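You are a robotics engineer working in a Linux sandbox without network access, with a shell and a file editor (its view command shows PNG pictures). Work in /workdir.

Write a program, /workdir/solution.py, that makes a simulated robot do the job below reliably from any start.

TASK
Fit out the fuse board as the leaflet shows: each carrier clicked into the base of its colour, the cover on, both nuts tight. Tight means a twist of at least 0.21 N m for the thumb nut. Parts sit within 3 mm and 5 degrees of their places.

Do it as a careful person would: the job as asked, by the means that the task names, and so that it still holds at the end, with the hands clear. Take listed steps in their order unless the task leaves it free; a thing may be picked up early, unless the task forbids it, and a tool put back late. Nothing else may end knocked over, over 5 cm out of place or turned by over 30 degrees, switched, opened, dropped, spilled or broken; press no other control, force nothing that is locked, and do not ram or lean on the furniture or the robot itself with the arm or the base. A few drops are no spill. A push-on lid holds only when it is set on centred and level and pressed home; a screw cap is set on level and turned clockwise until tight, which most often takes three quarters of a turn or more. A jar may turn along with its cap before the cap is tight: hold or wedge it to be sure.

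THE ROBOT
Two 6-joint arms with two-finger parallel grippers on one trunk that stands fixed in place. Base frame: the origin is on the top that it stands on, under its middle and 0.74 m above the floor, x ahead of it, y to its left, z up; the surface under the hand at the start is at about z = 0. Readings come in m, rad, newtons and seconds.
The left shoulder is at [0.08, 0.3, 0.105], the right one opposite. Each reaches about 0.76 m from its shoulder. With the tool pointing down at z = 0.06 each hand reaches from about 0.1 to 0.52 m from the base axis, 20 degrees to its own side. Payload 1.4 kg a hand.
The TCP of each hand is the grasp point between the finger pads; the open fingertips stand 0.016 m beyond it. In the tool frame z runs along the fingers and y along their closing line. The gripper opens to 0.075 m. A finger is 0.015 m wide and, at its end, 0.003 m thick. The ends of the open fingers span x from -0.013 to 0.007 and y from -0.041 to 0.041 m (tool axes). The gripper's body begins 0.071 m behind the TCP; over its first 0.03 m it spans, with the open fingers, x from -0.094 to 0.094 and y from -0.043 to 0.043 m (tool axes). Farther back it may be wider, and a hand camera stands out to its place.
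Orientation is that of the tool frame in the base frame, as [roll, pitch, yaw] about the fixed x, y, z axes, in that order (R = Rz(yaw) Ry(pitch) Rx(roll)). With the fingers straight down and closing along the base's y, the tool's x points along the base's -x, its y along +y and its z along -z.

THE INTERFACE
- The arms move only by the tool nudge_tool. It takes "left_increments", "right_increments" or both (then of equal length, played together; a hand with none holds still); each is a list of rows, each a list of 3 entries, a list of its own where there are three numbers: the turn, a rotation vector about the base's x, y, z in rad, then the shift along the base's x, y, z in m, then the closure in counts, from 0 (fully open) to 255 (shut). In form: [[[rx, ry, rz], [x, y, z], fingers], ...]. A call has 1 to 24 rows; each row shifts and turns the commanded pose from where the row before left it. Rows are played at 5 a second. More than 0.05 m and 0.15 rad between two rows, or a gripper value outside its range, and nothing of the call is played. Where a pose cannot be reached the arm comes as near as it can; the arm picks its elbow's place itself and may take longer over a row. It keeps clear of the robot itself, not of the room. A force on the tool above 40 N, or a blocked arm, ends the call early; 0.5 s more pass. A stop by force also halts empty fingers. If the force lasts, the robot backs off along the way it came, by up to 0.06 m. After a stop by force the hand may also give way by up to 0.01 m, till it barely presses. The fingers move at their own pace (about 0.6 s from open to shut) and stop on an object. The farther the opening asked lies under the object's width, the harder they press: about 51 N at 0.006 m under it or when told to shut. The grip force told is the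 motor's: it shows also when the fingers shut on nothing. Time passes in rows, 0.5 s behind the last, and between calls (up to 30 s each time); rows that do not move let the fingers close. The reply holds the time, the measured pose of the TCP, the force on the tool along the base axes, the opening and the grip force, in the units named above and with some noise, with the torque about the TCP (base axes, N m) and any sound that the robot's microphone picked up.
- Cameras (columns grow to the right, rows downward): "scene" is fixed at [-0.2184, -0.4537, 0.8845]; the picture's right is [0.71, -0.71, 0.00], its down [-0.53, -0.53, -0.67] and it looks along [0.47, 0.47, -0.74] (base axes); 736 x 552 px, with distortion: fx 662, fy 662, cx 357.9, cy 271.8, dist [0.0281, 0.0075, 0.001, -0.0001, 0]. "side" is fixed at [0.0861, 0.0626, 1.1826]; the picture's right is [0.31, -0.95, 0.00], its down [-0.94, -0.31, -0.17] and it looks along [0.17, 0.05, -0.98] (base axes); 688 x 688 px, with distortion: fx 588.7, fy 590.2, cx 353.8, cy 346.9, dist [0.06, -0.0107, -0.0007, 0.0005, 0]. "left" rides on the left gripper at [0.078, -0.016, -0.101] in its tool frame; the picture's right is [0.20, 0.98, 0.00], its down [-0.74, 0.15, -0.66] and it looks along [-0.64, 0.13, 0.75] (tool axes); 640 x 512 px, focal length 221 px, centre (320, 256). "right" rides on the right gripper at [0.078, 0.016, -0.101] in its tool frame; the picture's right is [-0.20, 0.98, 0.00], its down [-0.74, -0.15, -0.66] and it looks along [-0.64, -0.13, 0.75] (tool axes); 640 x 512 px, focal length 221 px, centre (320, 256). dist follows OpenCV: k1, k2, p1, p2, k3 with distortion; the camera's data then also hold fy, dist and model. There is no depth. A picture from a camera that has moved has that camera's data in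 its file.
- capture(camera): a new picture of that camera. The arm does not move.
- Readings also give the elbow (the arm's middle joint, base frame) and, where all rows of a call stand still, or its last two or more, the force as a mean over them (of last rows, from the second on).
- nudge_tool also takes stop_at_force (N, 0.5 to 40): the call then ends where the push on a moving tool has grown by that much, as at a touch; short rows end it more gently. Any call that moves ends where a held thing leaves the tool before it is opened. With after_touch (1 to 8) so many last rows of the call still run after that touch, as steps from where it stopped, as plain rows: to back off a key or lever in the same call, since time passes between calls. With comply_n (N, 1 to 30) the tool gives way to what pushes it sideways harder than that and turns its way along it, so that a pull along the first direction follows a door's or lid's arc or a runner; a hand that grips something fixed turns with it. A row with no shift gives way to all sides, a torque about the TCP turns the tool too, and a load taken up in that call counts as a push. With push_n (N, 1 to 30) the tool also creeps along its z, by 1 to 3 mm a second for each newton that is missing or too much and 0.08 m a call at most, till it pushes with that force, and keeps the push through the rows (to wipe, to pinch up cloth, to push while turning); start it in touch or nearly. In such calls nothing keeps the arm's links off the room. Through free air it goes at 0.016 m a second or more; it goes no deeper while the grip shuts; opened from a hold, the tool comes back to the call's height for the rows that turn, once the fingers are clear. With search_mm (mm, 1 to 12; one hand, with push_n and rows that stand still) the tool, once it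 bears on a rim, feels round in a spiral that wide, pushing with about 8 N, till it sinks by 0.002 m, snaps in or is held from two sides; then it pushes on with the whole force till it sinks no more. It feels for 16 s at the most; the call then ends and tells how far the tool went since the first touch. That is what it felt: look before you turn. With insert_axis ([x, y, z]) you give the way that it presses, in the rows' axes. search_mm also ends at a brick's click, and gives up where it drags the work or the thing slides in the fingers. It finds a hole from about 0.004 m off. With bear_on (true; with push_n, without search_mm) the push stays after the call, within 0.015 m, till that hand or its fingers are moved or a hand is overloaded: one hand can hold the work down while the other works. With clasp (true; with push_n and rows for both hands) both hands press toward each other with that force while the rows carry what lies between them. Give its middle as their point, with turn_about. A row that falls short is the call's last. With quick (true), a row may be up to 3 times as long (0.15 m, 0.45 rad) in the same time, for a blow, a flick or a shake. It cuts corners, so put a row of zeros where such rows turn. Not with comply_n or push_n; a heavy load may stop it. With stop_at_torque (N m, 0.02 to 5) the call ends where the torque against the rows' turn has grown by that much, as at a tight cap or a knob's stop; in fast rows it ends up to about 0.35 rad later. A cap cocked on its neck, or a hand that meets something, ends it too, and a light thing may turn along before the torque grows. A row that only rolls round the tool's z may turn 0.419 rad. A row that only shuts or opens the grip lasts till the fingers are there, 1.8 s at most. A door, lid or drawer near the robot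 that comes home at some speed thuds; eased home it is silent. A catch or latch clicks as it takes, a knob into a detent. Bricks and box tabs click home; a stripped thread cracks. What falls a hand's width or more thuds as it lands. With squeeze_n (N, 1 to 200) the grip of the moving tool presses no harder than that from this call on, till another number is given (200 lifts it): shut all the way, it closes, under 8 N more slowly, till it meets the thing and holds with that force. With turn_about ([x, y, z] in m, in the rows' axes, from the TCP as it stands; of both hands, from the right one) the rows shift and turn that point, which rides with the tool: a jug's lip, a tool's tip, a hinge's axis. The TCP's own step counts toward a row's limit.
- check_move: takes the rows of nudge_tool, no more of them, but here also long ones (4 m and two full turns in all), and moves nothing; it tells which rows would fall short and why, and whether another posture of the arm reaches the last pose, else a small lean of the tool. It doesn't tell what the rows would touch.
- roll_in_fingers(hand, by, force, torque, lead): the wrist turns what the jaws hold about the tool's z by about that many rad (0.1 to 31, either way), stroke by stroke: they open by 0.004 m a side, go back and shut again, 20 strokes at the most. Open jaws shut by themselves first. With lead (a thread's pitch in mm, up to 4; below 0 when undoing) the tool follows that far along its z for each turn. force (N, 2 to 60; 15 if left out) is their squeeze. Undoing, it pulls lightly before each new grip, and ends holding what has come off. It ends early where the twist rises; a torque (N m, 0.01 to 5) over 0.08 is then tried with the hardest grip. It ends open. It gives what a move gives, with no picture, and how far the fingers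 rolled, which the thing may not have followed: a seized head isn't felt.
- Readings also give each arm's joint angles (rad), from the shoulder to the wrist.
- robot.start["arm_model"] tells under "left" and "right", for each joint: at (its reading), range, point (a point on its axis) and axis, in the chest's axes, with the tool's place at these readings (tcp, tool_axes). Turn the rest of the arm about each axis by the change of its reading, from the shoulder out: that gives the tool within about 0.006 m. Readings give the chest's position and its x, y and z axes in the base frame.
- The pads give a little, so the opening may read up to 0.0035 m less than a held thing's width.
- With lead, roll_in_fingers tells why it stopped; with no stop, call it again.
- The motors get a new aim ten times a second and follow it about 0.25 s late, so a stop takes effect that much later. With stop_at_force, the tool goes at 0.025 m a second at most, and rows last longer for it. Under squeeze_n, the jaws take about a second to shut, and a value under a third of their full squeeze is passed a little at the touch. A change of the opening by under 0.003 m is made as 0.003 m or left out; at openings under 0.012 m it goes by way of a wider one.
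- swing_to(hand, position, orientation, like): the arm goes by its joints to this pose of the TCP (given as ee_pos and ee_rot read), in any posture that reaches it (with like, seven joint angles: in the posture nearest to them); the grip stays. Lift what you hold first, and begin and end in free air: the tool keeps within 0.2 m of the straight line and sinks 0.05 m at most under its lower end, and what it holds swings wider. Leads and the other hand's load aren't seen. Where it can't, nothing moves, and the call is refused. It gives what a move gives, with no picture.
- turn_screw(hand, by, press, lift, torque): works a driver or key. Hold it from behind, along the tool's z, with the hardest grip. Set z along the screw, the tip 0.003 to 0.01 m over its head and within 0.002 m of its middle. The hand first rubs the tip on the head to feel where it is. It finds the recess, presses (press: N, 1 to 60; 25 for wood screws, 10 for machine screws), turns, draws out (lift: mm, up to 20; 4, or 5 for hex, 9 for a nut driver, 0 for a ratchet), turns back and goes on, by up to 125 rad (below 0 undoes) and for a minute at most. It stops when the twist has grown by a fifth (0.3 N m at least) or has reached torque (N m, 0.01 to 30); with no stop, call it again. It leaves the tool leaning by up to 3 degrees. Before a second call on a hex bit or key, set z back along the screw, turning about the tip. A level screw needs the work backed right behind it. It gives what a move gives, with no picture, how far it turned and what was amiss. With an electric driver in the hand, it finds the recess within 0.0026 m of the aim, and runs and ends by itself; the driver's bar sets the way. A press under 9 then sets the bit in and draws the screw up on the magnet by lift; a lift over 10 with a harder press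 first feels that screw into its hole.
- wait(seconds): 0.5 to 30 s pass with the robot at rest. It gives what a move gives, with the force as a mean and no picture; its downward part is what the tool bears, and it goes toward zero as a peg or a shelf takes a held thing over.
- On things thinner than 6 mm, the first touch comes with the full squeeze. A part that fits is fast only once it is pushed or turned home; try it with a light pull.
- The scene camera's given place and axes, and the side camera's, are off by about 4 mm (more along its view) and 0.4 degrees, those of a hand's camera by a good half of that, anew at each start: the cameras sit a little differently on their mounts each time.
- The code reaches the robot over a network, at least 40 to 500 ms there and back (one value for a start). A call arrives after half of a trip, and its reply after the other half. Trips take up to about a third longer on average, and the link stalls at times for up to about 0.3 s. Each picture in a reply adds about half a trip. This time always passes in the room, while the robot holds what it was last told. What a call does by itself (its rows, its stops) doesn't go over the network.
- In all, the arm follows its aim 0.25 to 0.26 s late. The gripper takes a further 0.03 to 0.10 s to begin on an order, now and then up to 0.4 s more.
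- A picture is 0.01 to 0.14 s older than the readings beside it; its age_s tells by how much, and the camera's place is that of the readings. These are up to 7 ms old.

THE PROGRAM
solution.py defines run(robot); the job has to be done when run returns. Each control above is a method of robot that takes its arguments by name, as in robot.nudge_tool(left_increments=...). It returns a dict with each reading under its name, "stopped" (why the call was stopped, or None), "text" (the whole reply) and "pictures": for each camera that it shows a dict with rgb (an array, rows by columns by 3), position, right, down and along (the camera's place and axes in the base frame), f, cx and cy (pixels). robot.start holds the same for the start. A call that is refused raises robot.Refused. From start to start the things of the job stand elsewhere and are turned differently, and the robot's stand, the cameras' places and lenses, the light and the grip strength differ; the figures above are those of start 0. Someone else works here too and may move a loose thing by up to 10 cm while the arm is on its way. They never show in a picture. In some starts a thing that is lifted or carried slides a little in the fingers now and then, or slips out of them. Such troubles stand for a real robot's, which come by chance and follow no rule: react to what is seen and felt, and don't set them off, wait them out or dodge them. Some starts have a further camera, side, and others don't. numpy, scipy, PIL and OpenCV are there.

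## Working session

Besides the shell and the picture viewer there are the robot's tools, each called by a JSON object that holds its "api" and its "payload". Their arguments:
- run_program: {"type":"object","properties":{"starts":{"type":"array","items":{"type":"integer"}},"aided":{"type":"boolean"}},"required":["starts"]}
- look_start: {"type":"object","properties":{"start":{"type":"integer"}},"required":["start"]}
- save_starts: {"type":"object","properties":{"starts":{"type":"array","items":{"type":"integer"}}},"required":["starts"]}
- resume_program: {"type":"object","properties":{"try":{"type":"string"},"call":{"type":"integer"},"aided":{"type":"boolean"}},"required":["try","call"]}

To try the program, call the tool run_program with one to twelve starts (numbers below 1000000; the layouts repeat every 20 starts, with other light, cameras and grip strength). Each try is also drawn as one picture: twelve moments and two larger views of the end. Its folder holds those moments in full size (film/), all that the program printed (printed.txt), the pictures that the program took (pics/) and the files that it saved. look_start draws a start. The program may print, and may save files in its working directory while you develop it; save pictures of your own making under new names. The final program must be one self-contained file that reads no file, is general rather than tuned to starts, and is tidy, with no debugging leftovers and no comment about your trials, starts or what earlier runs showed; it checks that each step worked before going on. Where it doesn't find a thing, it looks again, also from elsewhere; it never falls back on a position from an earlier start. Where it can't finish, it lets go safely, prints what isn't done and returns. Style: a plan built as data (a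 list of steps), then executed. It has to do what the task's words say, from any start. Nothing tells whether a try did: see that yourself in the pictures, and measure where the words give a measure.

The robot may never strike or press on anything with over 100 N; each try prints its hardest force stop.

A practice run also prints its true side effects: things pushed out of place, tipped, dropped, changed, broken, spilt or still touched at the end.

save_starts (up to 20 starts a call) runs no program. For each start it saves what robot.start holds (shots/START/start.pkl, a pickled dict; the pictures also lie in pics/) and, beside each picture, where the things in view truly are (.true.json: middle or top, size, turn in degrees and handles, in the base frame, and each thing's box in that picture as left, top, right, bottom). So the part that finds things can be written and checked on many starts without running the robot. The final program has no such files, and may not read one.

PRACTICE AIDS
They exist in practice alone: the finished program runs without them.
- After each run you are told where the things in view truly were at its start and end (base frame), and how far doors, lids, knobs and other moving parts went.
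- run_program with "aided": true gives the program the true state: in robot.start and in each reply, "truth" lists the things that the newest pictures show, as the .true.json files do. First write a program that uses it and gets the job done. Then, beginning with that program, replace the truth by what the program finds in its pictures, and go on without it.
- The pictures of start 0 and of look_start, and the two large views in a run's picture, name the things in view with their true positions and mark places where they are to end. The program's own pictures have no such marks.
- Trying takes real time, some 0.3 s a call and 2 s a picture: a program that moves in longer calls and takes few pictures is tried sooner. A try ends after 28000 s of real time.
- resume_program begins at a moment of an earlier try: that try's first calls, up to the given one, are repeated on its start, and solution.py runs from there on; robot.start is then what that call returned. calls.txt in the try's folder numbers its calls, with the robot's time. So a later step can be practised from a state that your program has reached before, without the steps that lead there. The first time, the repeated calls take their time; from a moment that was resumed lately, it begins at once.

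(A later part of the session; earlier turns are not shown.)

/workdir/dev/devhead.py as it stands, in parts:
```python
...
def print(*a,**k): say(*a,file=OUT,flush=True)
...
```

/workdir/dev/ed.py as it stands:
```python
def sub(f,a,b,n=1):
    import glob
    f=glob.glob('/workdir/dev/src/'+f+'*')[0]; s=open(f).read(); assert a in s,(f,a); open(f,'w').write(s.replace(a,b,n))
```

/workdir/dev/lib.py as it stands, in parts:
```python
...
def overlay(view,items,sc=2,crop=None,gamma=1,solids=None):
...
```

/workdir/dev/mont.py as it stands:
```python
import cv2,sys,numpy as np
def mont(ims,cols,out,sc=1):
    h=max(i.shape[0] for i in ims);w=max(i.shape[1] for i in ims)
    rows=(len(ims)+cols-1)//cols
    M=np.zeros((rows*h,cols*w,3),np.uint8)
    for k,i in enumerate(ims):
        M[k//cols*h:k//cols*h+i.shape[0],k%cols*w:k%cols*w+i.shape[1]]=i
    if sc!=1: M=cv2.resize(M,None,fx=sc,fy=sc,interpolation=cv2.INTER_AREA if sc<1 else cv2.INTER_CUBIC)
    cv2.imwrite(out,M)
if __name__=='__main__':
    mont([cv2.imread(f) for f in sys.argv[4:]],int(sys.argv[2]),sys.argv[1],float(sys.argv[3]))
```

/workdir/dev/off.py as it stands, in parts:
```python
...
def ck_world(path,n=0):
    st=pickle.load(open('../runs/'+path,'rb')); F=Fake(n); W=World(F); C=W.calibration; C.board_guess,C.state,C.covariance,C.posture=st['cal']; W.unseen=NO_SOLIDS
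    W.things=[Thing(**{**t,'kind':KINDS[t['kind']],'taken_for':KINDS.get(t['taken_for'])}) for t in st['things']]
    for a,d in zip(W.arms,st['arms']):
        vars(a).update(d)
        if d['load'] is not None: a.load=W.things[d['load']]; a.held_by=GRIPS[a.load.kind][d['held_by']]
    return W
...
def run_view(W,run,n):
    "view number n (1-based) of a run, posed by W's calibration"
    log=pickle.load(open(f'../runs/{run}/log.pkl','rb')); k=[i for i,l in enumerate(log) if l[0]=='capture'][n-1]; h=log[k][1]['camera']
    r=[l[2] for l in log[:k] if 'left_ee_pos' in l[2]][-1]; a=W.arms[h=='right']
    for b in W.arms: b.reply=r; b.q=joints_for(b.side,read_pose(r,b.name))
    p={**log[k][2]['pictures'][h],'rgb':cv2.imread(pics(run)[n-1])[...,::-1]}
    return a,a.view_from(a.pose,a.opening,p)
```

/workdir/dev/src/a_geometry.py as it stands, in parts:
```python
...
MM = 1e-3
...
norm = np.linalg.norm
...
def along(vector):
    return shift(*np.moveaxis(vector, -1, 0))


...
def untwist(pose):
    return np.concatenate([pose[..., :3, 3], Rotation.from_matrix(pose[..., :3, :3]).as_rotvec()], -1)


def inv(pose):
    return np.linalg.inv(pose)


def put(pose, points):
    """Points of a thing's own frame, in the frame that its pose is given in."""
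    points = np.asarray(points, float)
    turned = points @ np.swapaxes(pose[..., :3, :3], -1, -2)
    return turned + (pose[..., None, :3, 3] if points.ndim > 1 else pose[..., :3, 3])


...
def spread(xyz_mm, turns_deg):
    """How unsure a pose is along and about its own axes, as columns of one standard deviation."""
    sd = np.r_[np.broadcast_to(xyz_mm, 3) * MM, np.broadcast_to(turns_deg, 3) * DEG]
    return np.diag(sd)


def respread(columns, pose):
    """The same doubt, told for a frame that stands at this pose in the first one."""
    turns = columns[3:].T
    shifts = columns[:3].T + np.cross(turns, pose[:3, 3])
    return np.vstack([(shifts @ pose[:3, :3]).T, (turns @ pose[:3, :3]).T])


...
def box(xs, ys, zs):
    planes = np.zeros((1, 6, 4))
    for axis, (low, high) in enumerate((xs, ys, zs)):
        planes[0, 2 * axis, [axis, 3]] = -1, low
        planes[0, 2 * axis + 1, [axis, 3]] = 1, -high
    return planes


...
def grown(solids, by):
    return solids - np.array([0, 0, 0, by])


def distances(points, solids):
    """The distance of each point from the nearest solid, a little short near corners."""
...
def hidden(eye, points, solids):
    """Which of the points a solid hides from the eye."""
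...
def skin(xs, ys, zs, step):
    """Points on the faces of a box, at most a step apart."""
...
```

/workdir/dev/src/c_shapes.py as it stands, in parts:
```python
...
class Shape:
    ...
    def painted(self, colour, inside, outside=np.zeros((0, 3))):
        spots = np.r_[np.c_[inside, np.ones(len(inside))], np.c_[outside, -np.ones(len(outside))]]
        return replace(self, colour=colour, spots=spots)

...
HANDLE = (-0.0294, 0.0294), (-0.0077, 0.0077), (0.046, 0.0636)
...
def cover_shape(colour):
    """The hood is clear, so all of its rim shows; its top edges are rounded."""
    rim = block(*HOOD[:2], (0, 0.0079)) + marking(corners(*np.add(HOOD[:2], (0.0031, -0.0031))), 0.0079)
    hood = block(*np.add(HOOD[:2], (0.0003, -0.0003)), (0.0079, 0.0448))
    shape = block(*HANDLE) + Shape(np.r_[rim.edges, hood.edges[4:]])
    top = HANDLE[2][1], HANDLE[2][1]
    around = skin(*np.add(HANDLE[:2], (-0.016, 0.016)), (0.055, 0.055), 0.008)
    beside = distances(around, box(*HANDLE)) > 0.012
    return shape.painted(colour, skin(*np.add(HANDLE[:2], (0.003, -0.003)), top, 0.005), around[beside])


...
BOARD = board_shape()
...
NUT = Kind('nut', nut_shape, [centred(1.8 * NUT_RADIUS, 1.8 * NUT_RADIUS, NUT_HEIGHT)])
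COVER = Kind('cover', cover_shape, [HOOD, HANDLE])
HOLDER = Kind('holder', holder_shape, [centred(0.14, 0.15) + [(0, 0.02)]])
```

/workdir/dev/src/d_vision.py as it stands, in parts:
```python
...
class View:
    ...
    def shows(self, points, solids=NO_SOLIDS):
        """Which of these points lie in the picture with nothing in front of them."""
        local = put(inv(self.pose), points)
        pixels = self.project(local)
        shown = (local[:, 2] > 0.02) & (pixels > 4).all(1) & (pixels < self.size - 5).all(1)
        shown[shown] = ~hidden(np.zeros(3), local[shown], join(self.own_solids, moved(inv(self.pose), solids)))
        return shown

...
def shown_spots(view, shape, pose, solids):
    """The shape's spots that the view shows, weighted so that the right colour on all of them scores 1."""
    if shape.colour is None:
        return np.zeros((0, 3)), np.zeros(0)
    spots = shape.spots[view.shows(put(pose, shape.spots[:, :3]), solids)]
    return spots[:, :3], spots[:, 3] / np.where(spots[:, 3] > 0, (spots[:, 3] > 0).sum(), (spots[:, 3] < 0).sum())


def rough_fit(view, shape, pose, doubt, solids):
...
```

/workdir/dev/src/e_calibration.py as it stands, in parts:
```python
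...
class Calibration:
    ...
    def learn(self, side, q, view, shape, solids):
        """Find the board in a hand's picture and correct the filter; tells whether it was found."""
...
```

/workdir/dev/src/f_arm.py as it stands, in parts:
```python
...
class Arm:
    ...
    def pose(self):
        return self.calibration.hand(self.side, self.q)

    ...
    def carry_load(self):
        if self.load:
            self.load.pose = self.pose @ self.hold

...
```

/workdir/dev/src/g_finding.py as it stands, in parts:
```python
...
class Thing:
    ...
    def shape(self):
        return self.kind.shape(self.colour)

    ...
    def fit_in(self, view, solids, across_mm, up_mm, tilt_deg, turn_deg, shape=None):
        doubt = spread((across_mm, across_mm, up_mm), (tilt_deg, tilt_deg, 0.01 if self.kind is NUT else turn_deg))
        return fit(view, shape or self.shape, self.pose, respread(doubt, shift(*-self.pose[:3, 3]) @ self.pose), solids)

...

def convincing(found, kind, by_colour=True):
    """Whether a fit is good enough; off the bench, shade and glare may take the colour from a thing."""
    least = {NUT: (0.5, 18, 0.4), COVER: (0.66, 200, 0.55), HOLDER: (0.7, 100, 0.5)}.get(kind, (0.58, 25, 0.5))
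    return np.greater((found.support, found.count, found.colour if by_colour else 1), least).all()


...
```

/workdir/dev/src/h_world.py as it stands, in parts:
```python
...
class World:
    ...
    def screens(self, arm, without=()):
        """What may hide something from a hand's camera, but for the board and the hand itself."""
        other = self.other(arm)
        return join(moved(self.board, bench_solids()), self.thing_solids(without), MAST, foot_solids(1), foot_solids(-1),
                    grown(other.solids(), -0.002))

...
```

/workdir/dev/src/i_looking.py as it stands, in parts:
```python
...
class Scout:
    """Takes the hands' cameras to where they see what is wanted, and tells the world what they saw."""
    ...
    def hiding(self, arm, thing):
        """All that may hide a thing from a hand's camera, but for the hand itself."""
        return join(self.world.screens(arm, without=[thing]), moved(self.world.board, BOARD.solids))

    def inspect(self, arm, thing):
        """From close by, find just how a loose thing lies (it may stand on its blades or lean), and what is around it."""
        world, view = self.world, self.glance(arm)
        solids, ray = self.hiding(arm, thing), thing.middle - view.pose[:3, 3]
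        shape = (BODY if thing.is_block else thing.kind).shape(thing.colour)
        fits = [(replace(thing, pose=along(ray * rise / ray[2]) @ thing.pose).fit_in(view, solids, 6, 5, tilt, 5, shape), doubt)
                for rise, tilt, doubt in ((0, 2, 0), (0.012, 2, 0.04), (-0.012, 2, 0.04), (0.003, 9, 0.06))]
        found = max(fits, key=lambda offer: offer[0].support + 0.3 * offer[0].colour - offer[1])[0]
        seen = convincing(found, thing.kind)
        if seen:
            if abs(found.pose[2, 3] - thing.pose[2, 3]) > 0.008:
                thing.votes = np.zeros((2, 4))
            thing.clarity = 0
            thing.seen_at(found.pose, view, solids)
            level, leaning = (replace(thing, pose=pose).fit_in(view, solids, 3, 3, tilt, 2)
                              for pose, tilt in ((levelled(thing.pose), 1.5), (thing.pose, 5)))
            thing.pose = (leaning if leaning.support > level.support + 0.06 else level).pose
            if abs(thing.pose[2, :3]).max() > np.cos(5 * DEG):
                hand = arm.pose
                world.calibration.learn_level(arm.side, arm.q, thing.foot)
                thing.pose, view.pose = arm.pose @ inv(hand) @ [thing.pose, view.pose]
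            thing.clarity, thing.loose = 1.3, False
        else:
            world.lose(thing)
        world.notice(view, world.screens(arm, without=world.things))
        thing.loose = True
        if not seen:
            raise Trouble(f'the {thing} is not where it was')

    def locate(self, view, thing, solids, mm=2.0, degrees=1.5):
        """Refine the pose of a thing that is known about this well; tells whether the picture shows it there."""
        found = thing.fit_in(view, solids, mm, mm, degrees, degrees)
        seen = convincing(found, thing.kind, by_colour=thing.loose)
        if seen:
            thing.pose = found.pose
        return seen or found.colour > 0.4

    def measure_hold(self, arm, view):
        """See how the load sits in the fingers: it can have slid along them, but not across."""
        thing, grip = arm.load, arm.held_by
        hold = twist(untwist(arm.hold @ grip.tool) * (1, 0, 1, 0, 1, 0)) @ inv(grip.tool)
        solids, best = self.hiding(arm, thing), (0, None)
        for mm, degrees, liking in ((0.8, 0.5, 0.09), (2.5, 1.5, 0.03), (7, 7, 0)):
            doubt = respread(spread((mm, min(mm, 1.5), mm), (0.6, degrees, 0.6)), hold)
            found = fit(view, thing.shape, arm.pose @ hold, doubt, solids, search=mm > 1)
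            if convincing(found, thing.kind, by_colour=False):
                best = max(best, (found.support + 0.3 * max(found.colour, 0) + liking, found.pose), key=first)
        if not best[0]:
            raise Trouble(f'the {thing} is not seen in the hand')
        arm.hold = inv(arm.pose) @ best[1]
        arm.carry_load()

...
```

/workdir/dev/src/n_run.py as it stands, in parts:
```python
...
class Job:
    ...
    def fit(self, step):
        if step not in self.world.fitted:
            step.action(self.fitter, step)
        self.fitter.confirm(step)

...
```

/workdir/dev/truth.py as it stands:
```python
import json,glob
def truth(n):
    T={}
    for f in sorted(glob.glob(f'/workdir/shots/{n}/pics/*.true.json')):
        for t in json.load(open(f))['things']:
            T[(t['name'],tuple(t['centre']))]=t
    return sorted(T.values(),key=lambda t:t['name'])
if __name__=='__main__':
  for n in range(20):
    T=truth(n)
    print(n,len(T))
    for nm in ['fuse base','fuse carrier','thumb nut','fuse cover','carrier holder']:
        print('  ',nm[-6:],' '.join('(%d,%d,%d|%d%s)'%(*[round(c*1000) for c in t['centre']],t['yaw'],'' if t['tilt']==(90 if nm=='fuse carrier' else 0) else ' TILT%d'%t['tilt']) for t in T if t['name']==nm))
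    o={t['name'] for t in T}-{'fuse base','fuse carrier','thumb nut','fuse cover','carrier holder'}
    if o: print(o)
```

```bash
cd /workdir/runs; for s in 200 201 203; do stat -c '%y %n' 033_start$s/pics/* | sort | sed -n '1p;$p' | cut -c12-19,36-; stat -c '%y %n' 033_start$s/solution.py 033_start$s/film.png | cut -c12-19,36-; done; cat ../dev/pv.py | head -30; cat ../dev/lib.py; ls 033_start201/pics | grep png | tail -8
```

```text
00:00:00 033_start200/pics/000_left.json
00:00:00 033_start200/pics/393_right.png
04:46:19 033_start200/solution.py
00:00:00 033_start200/film.png
00:00:00 033_start201/pics/000_left.json
00:00:00 033_start201/pics/129_left.png
04:46:20 033_start201/solution.py
00:00:00 033_start201/film.png
00:00:00 033_start203/pics/000_left.json
00:00:00 033_start203/pics/150_left.png
04:46:11 033_start203/solution.py
00:00:00 033_start203/film.png
# pv.py run first last [cols] [crop]: montage of captured pictures by capture number
import sys,glob,cv2
from mont import mont
import pickle; run=glob.glob(f'../runs/{sys.argv[1]}*')[0]; fs=sorted(glob.glob(f'{run}/pics/*.png'))[-sum(l[0]=='capture' for l in pickle.load(open(f'{run}/log.pkl','rb'))):]
ns=[int(a) for a in sys.argv[2].split(',')]; x0,x1,y0,y1=[int(a) for a in sys.argv[5].split(',')] if len(sys.argv)>5 else (0,640,0,512)
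mont([cv2.imread(fs[n-1])[y0:y1,x0:x1] for n in ns],int(sys.argv[3]),'o.png',float(sys.argv[4]))
import glob,pickle,time,sys,os
for _f in sorted(glob.glob('/workdir/dev/src/*.py')): exec(compile(open(_f).read(),_f,'exec'))
from mont import mont
import truth as TR
np.set_printoptions(precision=4,suppress=True,linewidth=170)
def read_pose(r,h):
    T=shift(*r[h+'_ee_pos']); T[:3,:3]=Rotation.from_euler('xyz',r[h+'_ee_rot']).as_matrix(); return T
def tw(v): return np.r_[v[:3]*1e3,np.degrees(v[3:])].round(2)
def overlay(view,items,sc=2,crop=None,gamma=1,solids=None):
    im=cv2.resize((255*(np.clip(view.rgb[...,::-1],0,255)/255)**gamma).astype(np.uint8),None,fx=sc,fy=sc,interpolation=cv2.INTER_CUBIC)
    for shape,pose,col in items:
        t=trace(view,shape,pose,NO_SOLIDS if solids is None else solids,step=3/sc*1.5)
        for p in t.pixels: cv2.circle(im,tuple(np.round(((p+.5)*sc-.5)*16).astype(int)),10,col,-1,cv2.LINE_AA,4)
    if crop is not None:
        c,r=crop; c=np.clip(np.round(np.array(c)*sc).astype(int),0,None); r=(np.broadcast_to(r,2)*sc).astype(int); im=np.pad(im,((r[1],r[1]),(r[0],r[0]),(0,0)))[c[1]:c[1]+2*r[1],c[0]:c[0]+2*r[0]]
    return im
090_left.png
096_left.png
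100_left.png
106_left.png
111_left.png
118_left.png
124_left.png
129_left.png
```

```bash
cd /workdir/dev && cat > tt.py <<'EOF'
exec(open('off.py').read())
ims=[]
W=ck_world('033_start201/ck_77.pkl',1); S=Scout(W)
for n in (30,31,32,34):
    a,v=run_view(W,'033_start201',n); bf=W.calibration.learn(a.side,a.q,v,BOARD,W.screens(a)); a.carry_load()
    t=a.load; sol=S.hiding(a,t)
    f=fit(v,t.shape,t.pose,respread(spread((2.5,1.5,2.5),(.6,1.5,.6)),a.hold),sol); f0=fit(v,t.shape,t.pose,respread(spread(.8,.6),a.hold),sol,search=False)
    print(n,bf,f0.support,f0.count,f.support,f.count,f.colour)
    ims.append(overlay(v,[(t.shape,f0.pose,(0,0,255))],sc=1.5,solids=sol))
mont(ims,2,'o.png',1)
EOF
python tt.py
```

```text
30 False 0.684005424041462 886 0.49119313432001205 901 -0.10117854932936195
31 False 0.6396009883163631 887 0.3676194255679072 875 0.37351398548819037
32 True 0.6512019827557864 887 0.5775141175110885 884 0.028823030724038662
34 False 0.6061470582133062 887 0.5571535561813405 891 -0.05214768773663554
```

View /workdir/dev/o.png

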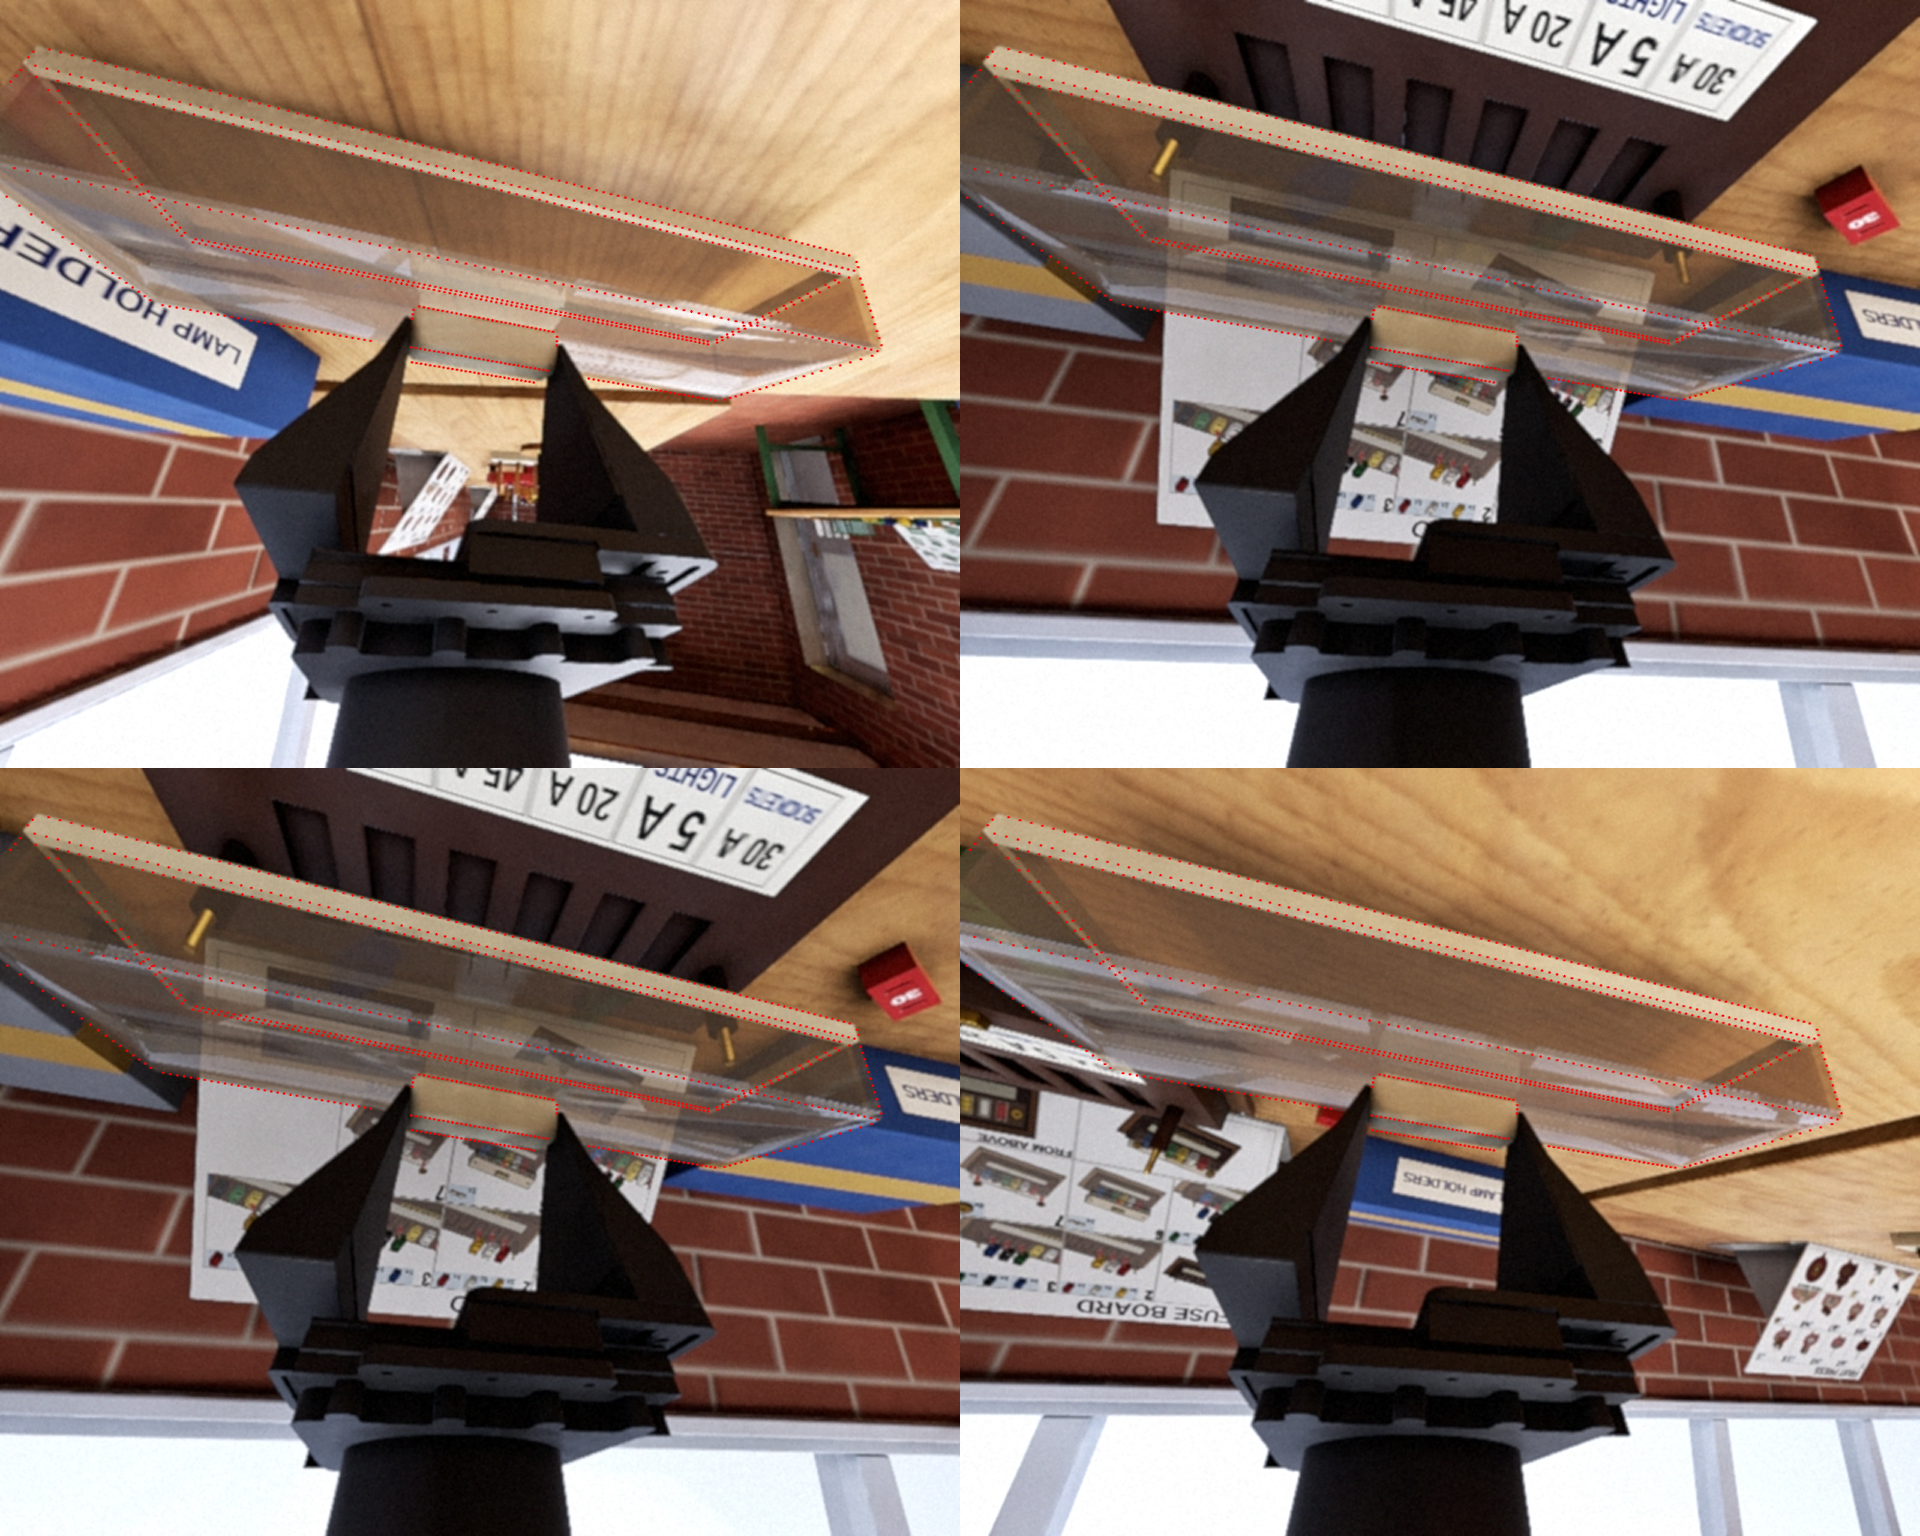

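```bash
cd /workdir/dev && python pv.py 033_start203 28,29,31,32,33,34 3 1
```

```text
(no output)
```

View /workdir/dev/o.png

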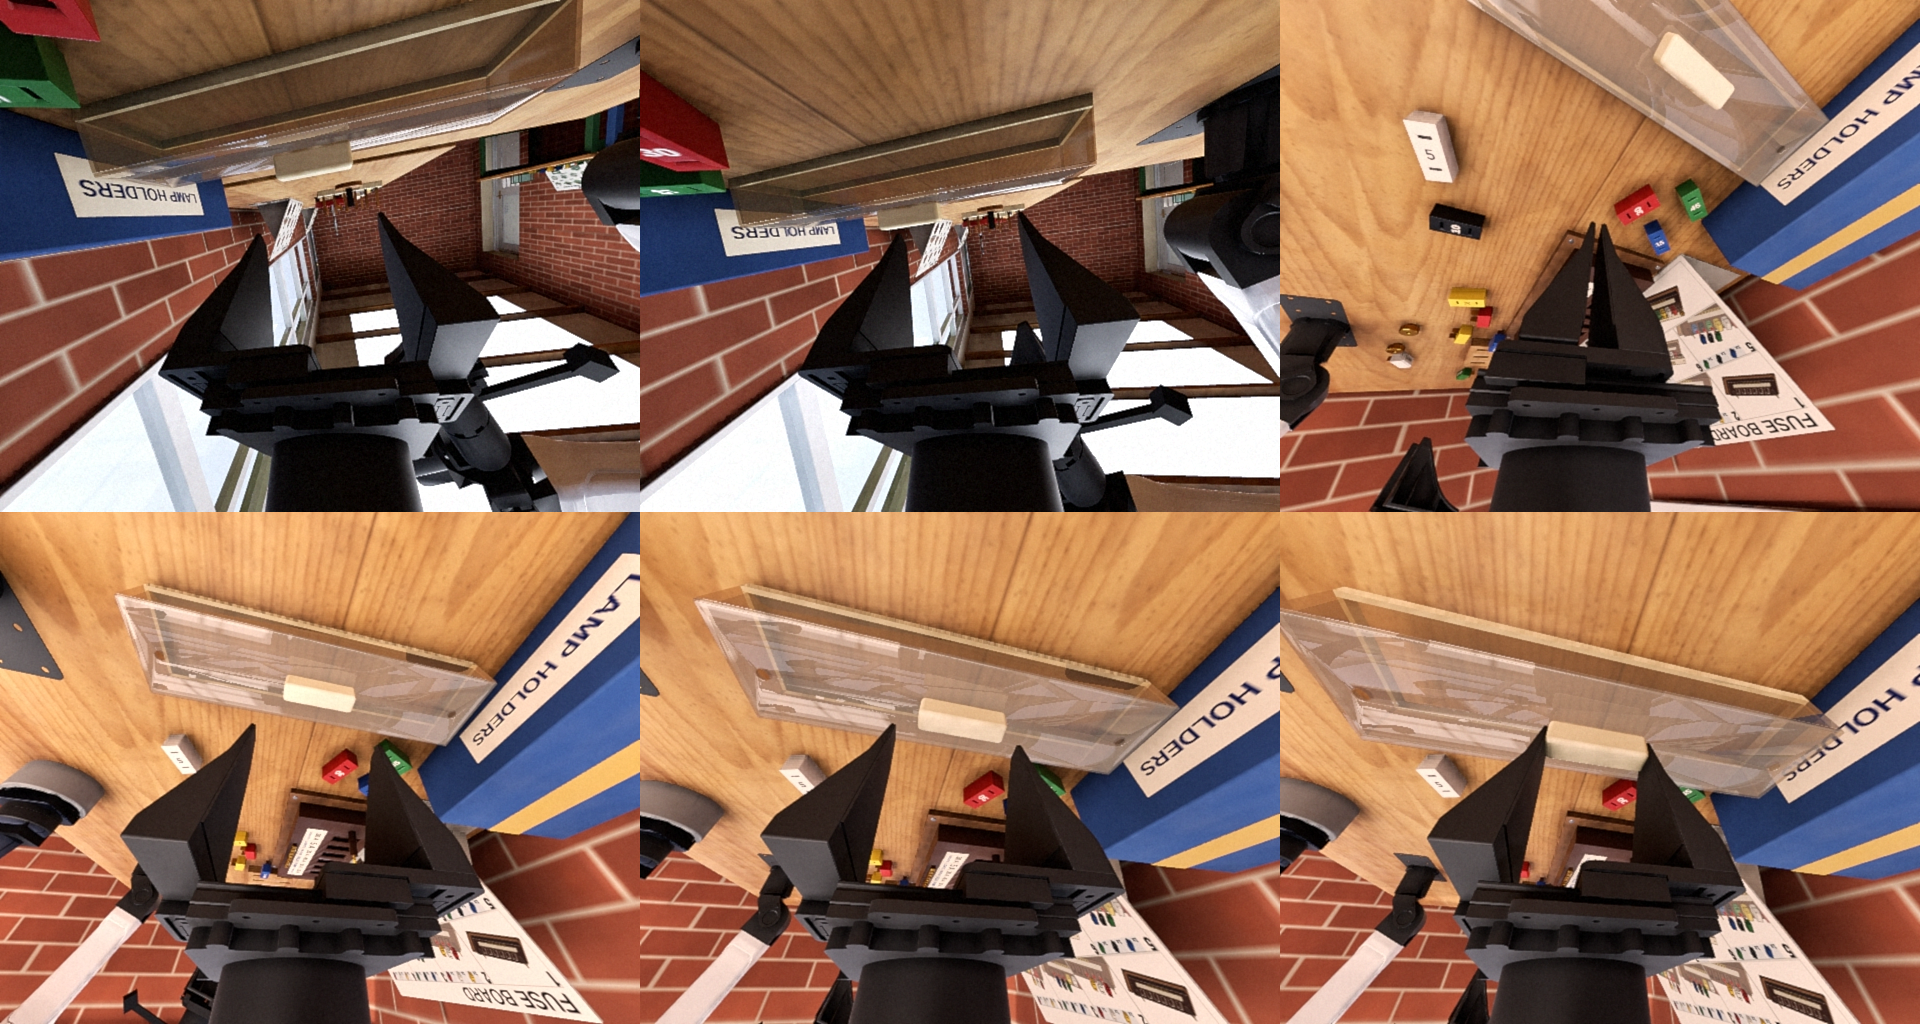

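```bash
cd /workdir/dev && sed -n 60,95p src/e_calibration.py; sed -n 1,112p src/d_vision.py; cat pd.sh
```

```text
        """The state with each entry in turn a little greater, for finding slopes."""
        return self.state + self.NUDGE * np.eye(len(self.state))

    def correct(self, slopes, weight, pull):
        """Take in a measurement that has these slopes, given as its normal equations."""
        gain = self.covariance @ slopes.T @ inv(np.eye(len(pull)) + weight @ slopes @ self.covariance @ slopes.T)
        self.state = self.state + gain @ pull
        self.covariance = self.covariance - gain @ weight @ slopes @ self.covariance
        self.covariance = (self.covariance + self.covariance.T) / 2

    def learn_level(self, side, q, point):
        """A point that was seen here may lie on the bench; if that is likely, correct the filter by it."""
        seen, noise = put(inv(self.hand(side, q)), point), 2 * MM
        slopes = (put(self.hand(side, q, self.nudged()), seen)[None, :, 2] - point[2]) / self.NUDGE
        if point[2] ** 2 < 2.5 ** 2 * (slopes @ self.covariance @ slopes.T + noise ** 2):
            self.correct(slopes, np.eye(1) / noise ** 2, -point[2:] / noise ** 2)

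    def learn(self, side, q, view, shape, solids):
        """Find the board in a hand's picture and correct the filter; tells whether it was found."""
        self.arrive(side, q)
        board, hand = self.board(), self.hand(side, q)
        mount = inv(hand) @ view.pose
        slopes = untwist(inv(board) @ hand @ inv(self.hand(side, q, self.nudged())) @ self.board(self.nudged())).T / self.NUDGE
        expected = slopes @ self.covariance @ slopes.T
        for widened in (1.5, 1.0, 2.5):
            found = fit(view, shape, board, widened * np.linalg.cholesky(expected), solids)
            if found.count < 150:
                return False
            if found.support > 0.68:
                break
        else:
            return False
        self.correct(slopes, found.weight, found.weight @ untwist(inv(board) @ found.pose) + found.pull)
        view.pose = self.hand(side, q) @ mount
        return True


# ---------------------------------------------------------------------------- pictures

def camera_pose(picture):
    pose = shift(*picture['position'])
    u, _, vt = np.linalg.svd(np.array([picture['right'], picture['down'], picture['along']]).T)
    pose[:3, :3] = u @ vt
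    return pose


def sample(image, pixels):
    """The image's values at these pixels (an array of any shape), zero outside it."""
    flat = pixels.reshape(-1, 2).astype(np.float32)
    padded = np.resize(flat, (len(flat) // 1024 + 1, 1024, 2))
    values = cv2.remap(image, padded, None, cv2.INTER_LINEAR)
    return values.reshape((-1,) + image.shape[2:])[:len(flat)].reshape(pixels.shape[:-1] + image.shape[2:])


class View:
    """A picture, the pose of its camera, and what stands in the camera's way (in the camera's frame)."""

    def __init__(self, picture, pose, own_solids=NO_SOLIDS):
        self.picture, self.pose, self.own_solids = picture, pose, own_solids
        self.focal = np.array([picture['f'], picture.get('fy', picture['f'])], float)
        self.centre = np.array([picture['cx'], picture['cy']]) - 0.5
        self.size = np.array(np.shape(picture['rgb'])[1::-1])

    def rgb(self):
        rgb = np.asarray(self.picture['rgb'], np.float32)
        if self.picture.get('dist') is None:
            return rgb
        matrix = np.diag([*self.focal, 1.0])
        matrix[:2, 2] = self.centre
        return cv2.undistort(rgb, matrix, np.array(self.picture['dist'], float))

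    def project(self, points):
        """Pixels for points of the camera's frame."""
        return points[..., :2] / np.maximum(points[..., 2:], 1e-4) * self.focal + self.centre

    def pixels(self, points):
        return self.project(put(inv(self.pose), points))

    def rays(self, pixels):
        plane = (pixels - self.centre) / self.focal
        return np.concatenate([plane, np.ones_like(plane[..., :1])], -1) @ self.pose[:3, :3].T

    def on_level(self, pixels, z):
        rays, eye = self.rays(pixels), self.pose[:3, 3]
        return eye + rays * (z - eye[2]) / np.minimum(rays[..., 2:], -1e-6)

    def shows(self, points, solids=NO_SOLIDS):
        """Which of these points lie in the picture with nothing in front of them."""
        local = put(inv(self.pose), points)
        pixels = self.project(local)
        shown = (local[:, 2] > 0.02) & (pixels > 4).all(1) & (pixels < self.size - 5).all(1)
        shown[shown] = ~hidden(np.zeros(3), local[shown], join(self.own_solids, moved(inv(self.pose), solids)))
        return shown

    def edge_map(self):
        """How clearly an edge runs through each pixel, and which way: gx gx, gx gy, gy gy."""
        smooth = cv2.GaussianBlur(np.log(self.rgb + 25), (0, 0), 1.2)
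        gx, gy = cv2.Sobel(smooth, -1, 1, 0) / 8, cv2.Sobel(smooth, -1, 0, 1) / 8
        tensor = np.stack([(gx * gx).sum(2), (gx * gy).sum(2), (gy * gy).sum(2)], -1)
        return tensor / (tensor[..., :1] + tensor[..., 2:] + 0.003)

    def colour_maps(self):
        """For each colour, how surely each pixel has it; the table's wood is the reference for the lighting."""
        rgb = cv2.GaussianBlur(self.rgb, (0, 0), 0.7) / 255
        hsv = cv2.cvtColor(rgb, cv2.COLOR_RGB2HSV)
        hue, saturation, value = (hsv[..., 0] + 60) % 360 - 60, hsv[..., 1], hsv[..., 2]
        wood = (abs(hue - 30) < 12) & (abs(saturation - 0.53) < 0.22) & (value > 0.3)
        wood_hue, wood_saturation, _ = np.median(np.r_[hsv[wood][::4], [(30, 0.53, 0)] * 500], axis=0)
        golden = hue - wood_hue + 35 * (saturation - wood_saturation)
        chroma = saturation * value
        coloured = ramp(chroma, 0.04, 0.08)
        least = rgb.min(2)
        usual = [cv2.resize(cv2.medianBlur(np.uint8(255 * image[::4, ::4]), 25), tuple(self.size)) / np.float32(255)
                 for image in (least, value)]
        return {
            'cream': ramp(least - usual[0], 0.08, 0.22) * ramp(saturation, 0.5, 0.4),
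            'dark': ramp(value / (usual[1] + 0.01), 0.7, 0.45),
            'red': ramp(hue + 22 - 28 * saturation, 9, 4) * ramp(hue, -35, -25) * ramp(chroma, 0.13, 0.2),
            'yellow': ramp(golden, 8, 13) * ramp(hue, 75, 66) * ramp(saturation, 0.2, 0.3) * coloured,
            'brass': ramp(golden, 4, 9) * ramp(hue, 75, 66) * ramp(saturation, 0.2, 0.3) * coloured,
            'green': ramp(hue, 62, 75) * ramp(hue, 185, 170) * ramp(saturation, 0.15, 0.25) * ramp(chroma, 0.03, 0.06),
            'blue': ramp(hue, 190, 200) * ramp(hue, 265, 250) * ramp(saturation, 0.3, 0.42) * coloured,
            'white': ramp(saturation, wood_saturation * 0.62, wood_saturation * 0.42) * ramp(value, 0.3, 0.45),
            'black': ramp(value, 0.42, 0.32) * ramp(rgb[..., 0] - rgb[..., 2], 0.08, 0.04) * ramp(chroma, 0.13, 0.08),
        }

    def nearest_edges(self, pixels, normals, reach):
        """For each pixel, how far along its normal the best edge lies, and how strong that is."""
        steps = np.arange(-reach - 1.5, reach + 1.6, 0.5)
        line = pixels[:, None] + normals[:, None] * steps[:, None]
        sideways = (normals[:, ::-1] * (1, -1))[:, None]
        profile = sum(sample(self.rgb, line + k * sideways) for k in (-1, 0, 1)) / 3
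        strength, sharpness = (norm(values[:, 4:] - values[:, :-4], axis=2) + norm(values[:, 3:-1] - values[:, 1:-3], axis=2)
                               for values in (profile, profile ** 2))
        strength /= profile.mean((1, 2))[:, None] + 50
        steps, rows = steps[3:-3], np.arange(len(pixels))
        peaks = strength[:, 1:-1] * (strength[:, 1:-1] >= np.maximum(strength[:, :-2], strength[:, 2:]))
        best = ((np.minimum(peaks, 1) + 0.05 * peaks) * np.exp(-0.8 * (steps / reach) ** 2)).argmax(1)
        # Bright sides bleed into dark ones; in squared values, which go as the light, they do not.
        exact = (sharpness[:, 1:-1] * (abs(steps - steps[best, None]) < 0.6)).argmax(1)
        before, middle, after = (sharpness[rows, exact + k] for k in range(3))
        curve = np.minimum(before - 2 * middle + after, -1e-6)
        return steps[exact] + np.clip(0.25 * (before - after) / curve, -0.4, 0.4), peaks[rows, best]


(OMP_NUM_THREADS=1 python t_d.py 100 102 103 105 106 > a.txt 2>&1 & OMP_NUM_THREADS=1 python t_d.py 107 108 110 113 115 > b.txt 2>&1; wait); cat a.txt b.txt
```

```bash
cd /workdir/dev && cat > /tmp/e.py <<'EOF'
import sys; sys.path.insert(0,'/workdir/dev')
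from ed import sub
sub('d_','''    """The shape's spots that the view shows, weighted so that the right colour on all of them scores 1."""
    if shape.colour is None:
        return np.zeros((0, 3)), np.zeros(0)
    spots = shape.spots[view.shows(put(pose, shape.spots[:, :3]), solids)]
''','''    """The shape's spots that the view shows, weighted so that the right colour on all of them scores 1."""
    if shape.colour is None:
        return np.zeros((0, 3)), np.zeros(0)
    eye, points = put(inv(pose), view.pose[:3, 3]), shape.spots[:, :3]
    in_line = (distances(points, shape.solids) > 0.003) & hidden(eye, 2 * points - eye, grown(shape.solids, 2 * MM))
    spots = shape.spots[view.shows(put(pose, points), solids) & ~in_line]
''')
sub('c_',"""    top = HANDLE[2][1], HANDLE[2][1]
    around = skin(*np.add(HANDLE[:2], (-0.016, 0.016)), (0.055, 0.055), 0.008)
    beside = distances(around, box(*HANDLE)) > 0.012
    return shape.painted(colour, skin(*np.add(HANDLE[:2], (0.003, -0.003)), top, 0.005), around[beside])
""","""    level = 0.059, 0.059
    around = skin(*np.add(HANDLE[:2], (-0.016, 0.016)), level, 0.008)
    beside = distances(around, box(*HANDLE)) > 0.012
    return shape.painted(colour, skin(*np.add(HANDLE[:2], (0.003, -0.003)), level, 0.005), around[beside])
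""")
sub('g_','''def convincing(found, kind, by_colour=True):
    """Whether a fit is good enough; off the bench, shade and glare may take the colour from a thing."""
    least = {NUT: (0.5, 18, 0.4), COVER: (0.66, 200, 0.55), HOLDER: (0.7, 100, 0.5)}.get(kind, (0.58, 25, 0.5))
    return np.greater((found.support, found.count, found.colour if by_colour else 1), least).all()
''','''def convincing(found, kind, expected=False):
    """Whether a fit is good enough; where a thing is expected, shade and glare may take the colour from it."""
    support, count, colour, support_if_expected = {
        NUT: (0.5, 18, 0.4, 0.5), COVER: (0.66, 200, 0.55, 0.52), HOLDER: (0.7, 100, 0.5, 0.7)}.get(kind, (0.58, 25, 0.5, 0.58))
    by_edges = expected and found.support > support_if_expected
    return found.count > count and (by_edges or found.support > support and found.colour > colour)
''')
sub('i_',"convincing(found, thing.kind, by_colour=False)","convincing(found, thing.kind, expected=True)")
sub('i_',"""        seen = convincing(found, thing.kind, by_colour=thing.loose)
        if seen:
            thing.pose = found.pose
        return seen or found.colour > 0.4
""","""        seen = convincing(found, thing.kind, expected=not thing.loose or thing.kind is COVER)
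        if seen:
            thing.pose = found.pose
        return seen or thing.kind is not COVER and found.colour > 0.4
""")
sub('i_',"""        fits = [(replace(thing, pose=along(ray * rise / ray[2]) @ thing.pose).fit_in(view, solids, 6, 5, tilt, 5, shape), doubt)
                for rise, tilt, doubt in ((0, 2, 0), (0.012, 2, 0.04), (-0.012, 2, 0.04), (0.003, 9, 0.06))]
        found = max(fits, key=lambda offer: offer[0].support + 0.3 * offer[0].colour - offer[1])[0]
        seen = convincing(found, thing.kind)
""","""        guesses = (0, 2, 0), (0.003, 9, 0.06), (0.012, 2, 0.04), (-0.012, 2, 0.04)
        fits = [(replace(thing, pose=along(ray * rise / ray[2]) @ thing.pose).fit_in(view, solids, 6, 5, tilt, 5, shape), doubt)
                for rise, tilt, doubt in guesses[:4 if thing.is_block else 2]]
        found = max(fits, key=lambda offer: offer[0].support + 0.3 * max(offer[0].colour, 0) - offer[1])[0]
        seen = convincing(found, thing.kind, expected=thing.kind is COVER)
""")
sub('i_',"""        solids, ray = self.hiding(arm, thing), thing.middle - view.pose[:3, 3]
""","""        solids, ray = self.hiding(arm, thing), thing.middle - view.pose[:3, 3]
        ray[2] = min(ray[2], -0.4 * norm(ray))
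""")
EOF
python /tmp/e.py; grep -n "by_colour" src/*.py; cat > tt.py <<'EOF'
exec(open('off.py').read())
_c=convincing
def convincing(f,k,**o): print('   ',round(f.support,2),f.count,round(f.colour,2),(untwist(inv(a.pose)@f.pose@a.held_by.tool)*1e3).round(1)); return _c(f,k,**o)
for ck,lay,ns in (('033_start201/ck_77.pkl',1,(30,31,32,34)),('032_start0/ck_651.pkl',0,(4,7,8))):
  W=ck_world(ck,lay); S=Scout(W)
  for n in ns:
    a,v=run_view(W,ck.split('/')[0],n); print(n,W.calibration.learn(a.side,a.q,v,BOARD,W.screens(a))); a.carry_load(); S.measure_hold(a,v)
EOF
python tt.py; sh pd.sh | cut -c1-250
```

```text
30 False
    0.68 886 -0.58 [0.5 0.9 0.6 1.  8.6 6.4]
    0.68 898 -0.26 [ 0.3  5.   2.8  4.4 -1.8  7.4]
    0.38 814 0.56 [-21.1  -2.  -27.5   3.3 -83.1   6.8]
31 False
    0.64 887 -0.16 [ 0.3  1.   0.7  1.7 14.9  6.4]
    0.45 892 -0.06 [  1.5   1.1   2.2   4.  -41.1   7.6]
    0.36 821 0.97 [-26.2   1.1  -4.9  10.9 210.6   8.1]
32 True
    0.65 887 -0.17 [ 0.3  0.9  0.8  1.3 15.5  6.2]
    0.57 884 -0.15 [-0.2  1.1  0.7  2.6 30.6  7.3]
    0.45 818 0.96 [-29.6   3.2  -4.1   9.1 -84.2  10.4]
34 False
    0.61 887 -0.18 [ 0.4  1.   0.7  1.9 14.1  6.3]
    0.59 893 -0.18 [ 0.4  2.9  0.4 11.4 11.8  8.3]
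    0.44 823 0.75 [-28.6   1.5  -9.8  -5.7 -38.9   3.5]
4 True
    0.88 58 0.82 [-2.   0.   0.3  0.4 -5.6 -1. ]
    0.89 58 0.84 [-2.3  0.1  0.7  1.9 -8.5 -1.8]
    0.89 58 0.84 [-2.3  0.1  0.8  2.  -8.9 -1.9]
7 True
    0.86 57 0.38 [-3.1  0.   0.9 -0.6 40.1 -0.3]
    0.88 57 0.41 [-3.3  0.1  1.2  0.1 51.3 -0.8]
    0.88 57 0.41 [-3.3  0.1  1.2  0.3 52.8 -1. ]
8 True
    0.81 58 -0.59 [-3.8  0.2  1.2 -1.2 86.  -0.1]
    0.84 58 -0.52 [-3.8  0.2  1.1 -0.3 99.7  0.1]
    0.7 58 0.21 [ -7.9   0.5   7.6   4.2 190.3  -2.8]
35s 100 err mm [3.4 8.3] deg [0.8 2.1] 
37s 102 err mm [ 1.9 15.1] deg [0.6 3.4] MISS fuse cover [0.305 0.279]; FALSE white carrier [0.236 0.332 0.011] cl 0.21
38s 103 err mm [2.6 8.3] deg [0.8 2.2] KIND blue base at [ 0.348 -0.279] lead 10
34s 105 err mm [2.2 8.5] deg [1.2 4.4] weak white base 2
25s 106 err mm [3.5 9.4] deg [0.6 2.1] weak white carrier 4
39s 107 err mm [2.2 5.9] deg [0.7 3.3] MISS fuse carrier [ 0.45  -0.289]; FALSE nut [0.58  0.183 0.007] cl 0.29
39s 108 err mm [ 3.  15.5] deg [0.9 1.7] 
35s 110 err mm [ 2.4 13.6] deg [ 0.9 59.4] TOP green carrier at [ 0.338 -0.388] lead 33; MISS thumb nut [ 0.641 -0.227]
35s 113 err mm [ 2.8 14.4] deg [ 0.9 13.7] TOP white carrier at [ 0.444 -0.311] lead 10
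26s 115 err mm [2.  8.7] deg [0.7 3.5] FALSE nut [ 0.358 -0.612  0.028] cl 0.37
```

```bash
cd /workdir/dev && cat t_d.py; cat data.py | head -30; ls ../runs | head -40 | tr '\n' ' '
```

```text
exec(open('sv.py').read())
class W0(World):
    def __init__(s,n): s.things=[]; s.eyes=[]; s.B=board_of(n)
    board=property(lambda s:s.B)
def judge(W,n):
    T=TR.truth(n%20); used=set(); msg=[]; errs=[]
    for t in T:
        c=np.array(t['centre']); m=min(W.things,key=lambda h:norm(h.pose[:2,3]-c[:2])); d=norm(m.pose[:2,3]-c[:2])
        if d>.02: msg.append('MISS %s %s'%(t['name'],c[:2])); continue
        used.add(m)
        if m.kind.name not in t['name'].split()[-1]: msg.append('KIND %s at %s lead %.0f'%(m,c[:2],m.lead)); continue
        P=part_pose(t) if m.is_block else shift(*c)@turn('z',t['yaw']*DEG)
        if m.is_block and m.pose[:3,2]@P[:3,2]<.9: msg.append('TOP %s at %s lead %.0f'%(m,c[:2],m.lead))
        elif m.is_block and m.lead<5: msg.append('weak %s %.0f'%(m,m.lead))
        errs.append((norm(m.pose[:2,3]-P[:2,3])*1e3,0 if m.kind is NUT else np.degrees(np.arccos(min(1,abs(m.pose[:3,0]@P[:3,0]))))))
    msg+=['FALSE %s %s cl %.2f'%(h,h.pose[:3,3].round(3),h.clarity) for h in W.things if h not in used]
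    print(n,'err mm',np.percentile([e[0] for e in errs],[50,100]).round(1),'deg',np.percentile([e[1] for e in errs],[50,100]).round(1),'; '.join(msg))
if sys.argv[0]=='t_d.py':
  for n,vs in allviews([int(a) for a in sys.argv[1:]] or None):
    W=W0(n); t=time.time()
    for v in vs:
        if v.tag in('lock','survey'): W.notice(v,v.screens)
    print('%.0fs'%(time.time()-t),end=' '); judge(W,n)
exec(open('lib.py').read())
from ef import V
def part_pose(t):
    c=np.array(t['centre']); T=shift(*c)@turn('z',t['yaw']*DEG)
    if t['name']=='fuse base': return T@turn('z',90*DEG)
    if t['name']=='fuse carrier':
        if t['tilt']==0: return T@shift(z=.007)@turn('z',90*DEG)
        return T@turn('y',t['tilt']*DEG)@shift(z=.0068)@turn('z',90*DEG)
    return T
def board_of(n):
    H=[t for t in TR.truth(n%20) if t['name']=='carrier holder'][0]['centre']; return shift(round((H[0]+.1078-.033)/.05)*.05+.0328,round((H[1]+.285)/.05)*.05)
def calviews():
    ALL,G=pickle.load(open('cal2.pkl','rb'))
    for n,(vs,masks) in ALL.items():
        for v in vs:
            if not(v.q[0]>150 and v.q[2]>.7): continue
            T=read_pose(v.rd,v.cam); mount=inv(T)@camera_pose(v.p); true=shift(*v.t); true[:3,:3]=v.R
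            view=View(v.p,true,moved(inv(mount),grown(hand_solids(v.rd[v.cam+'_width']),.003))); view.n=n; view.cam=v.cam; view.mount=mount; view.read=T
            yield view
def fitp(items,fn,g,keys,reaches=(4,3,2,1.5,1.5)):
    """items: (view,pose,solids); fn(g)->Shape"""
    g=dict(g)
    for reach in reaches:
        S=fn(g); dS=[]
        for k in keys: h=dict(g); h[k]+=1e-5; dS.append((fn(h).edges-S.edges)[:,:2]/1e-5)
        dS=np.array(dS); J=[];r=[];w=[];E=[]
        for v,pose,solids in items:
            t=trace(v,S,pose,solids)
            if len(t.points)<5: continue
            off,st=v.nearest_edges(t.pixels,t.normals,reach); a,b=S.edges[t.edge,0],S.edges[t.edge,1]; u=norm(t.points-a,axis=1)/norm(b-a,axis=1)
002_start0 003_start0 003_start16 003_start4 004_start4 005_start0 007_start0 008_start0 009_start100 009_start102 009_start103 009_start105 009_start106 009_start107 009_start108 009_start110 009_start113 009_start115 010_start0 011_start0 012_start0 012_start104 013_start0 013_start104 014_start0 015_start0 016_start0 017_start0 018_start0 019_start0 020_start0 021_start0 022_start0 023_start0 024_start0 025_start0 026_start0 027_start0 028_start0 029_start0 
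```

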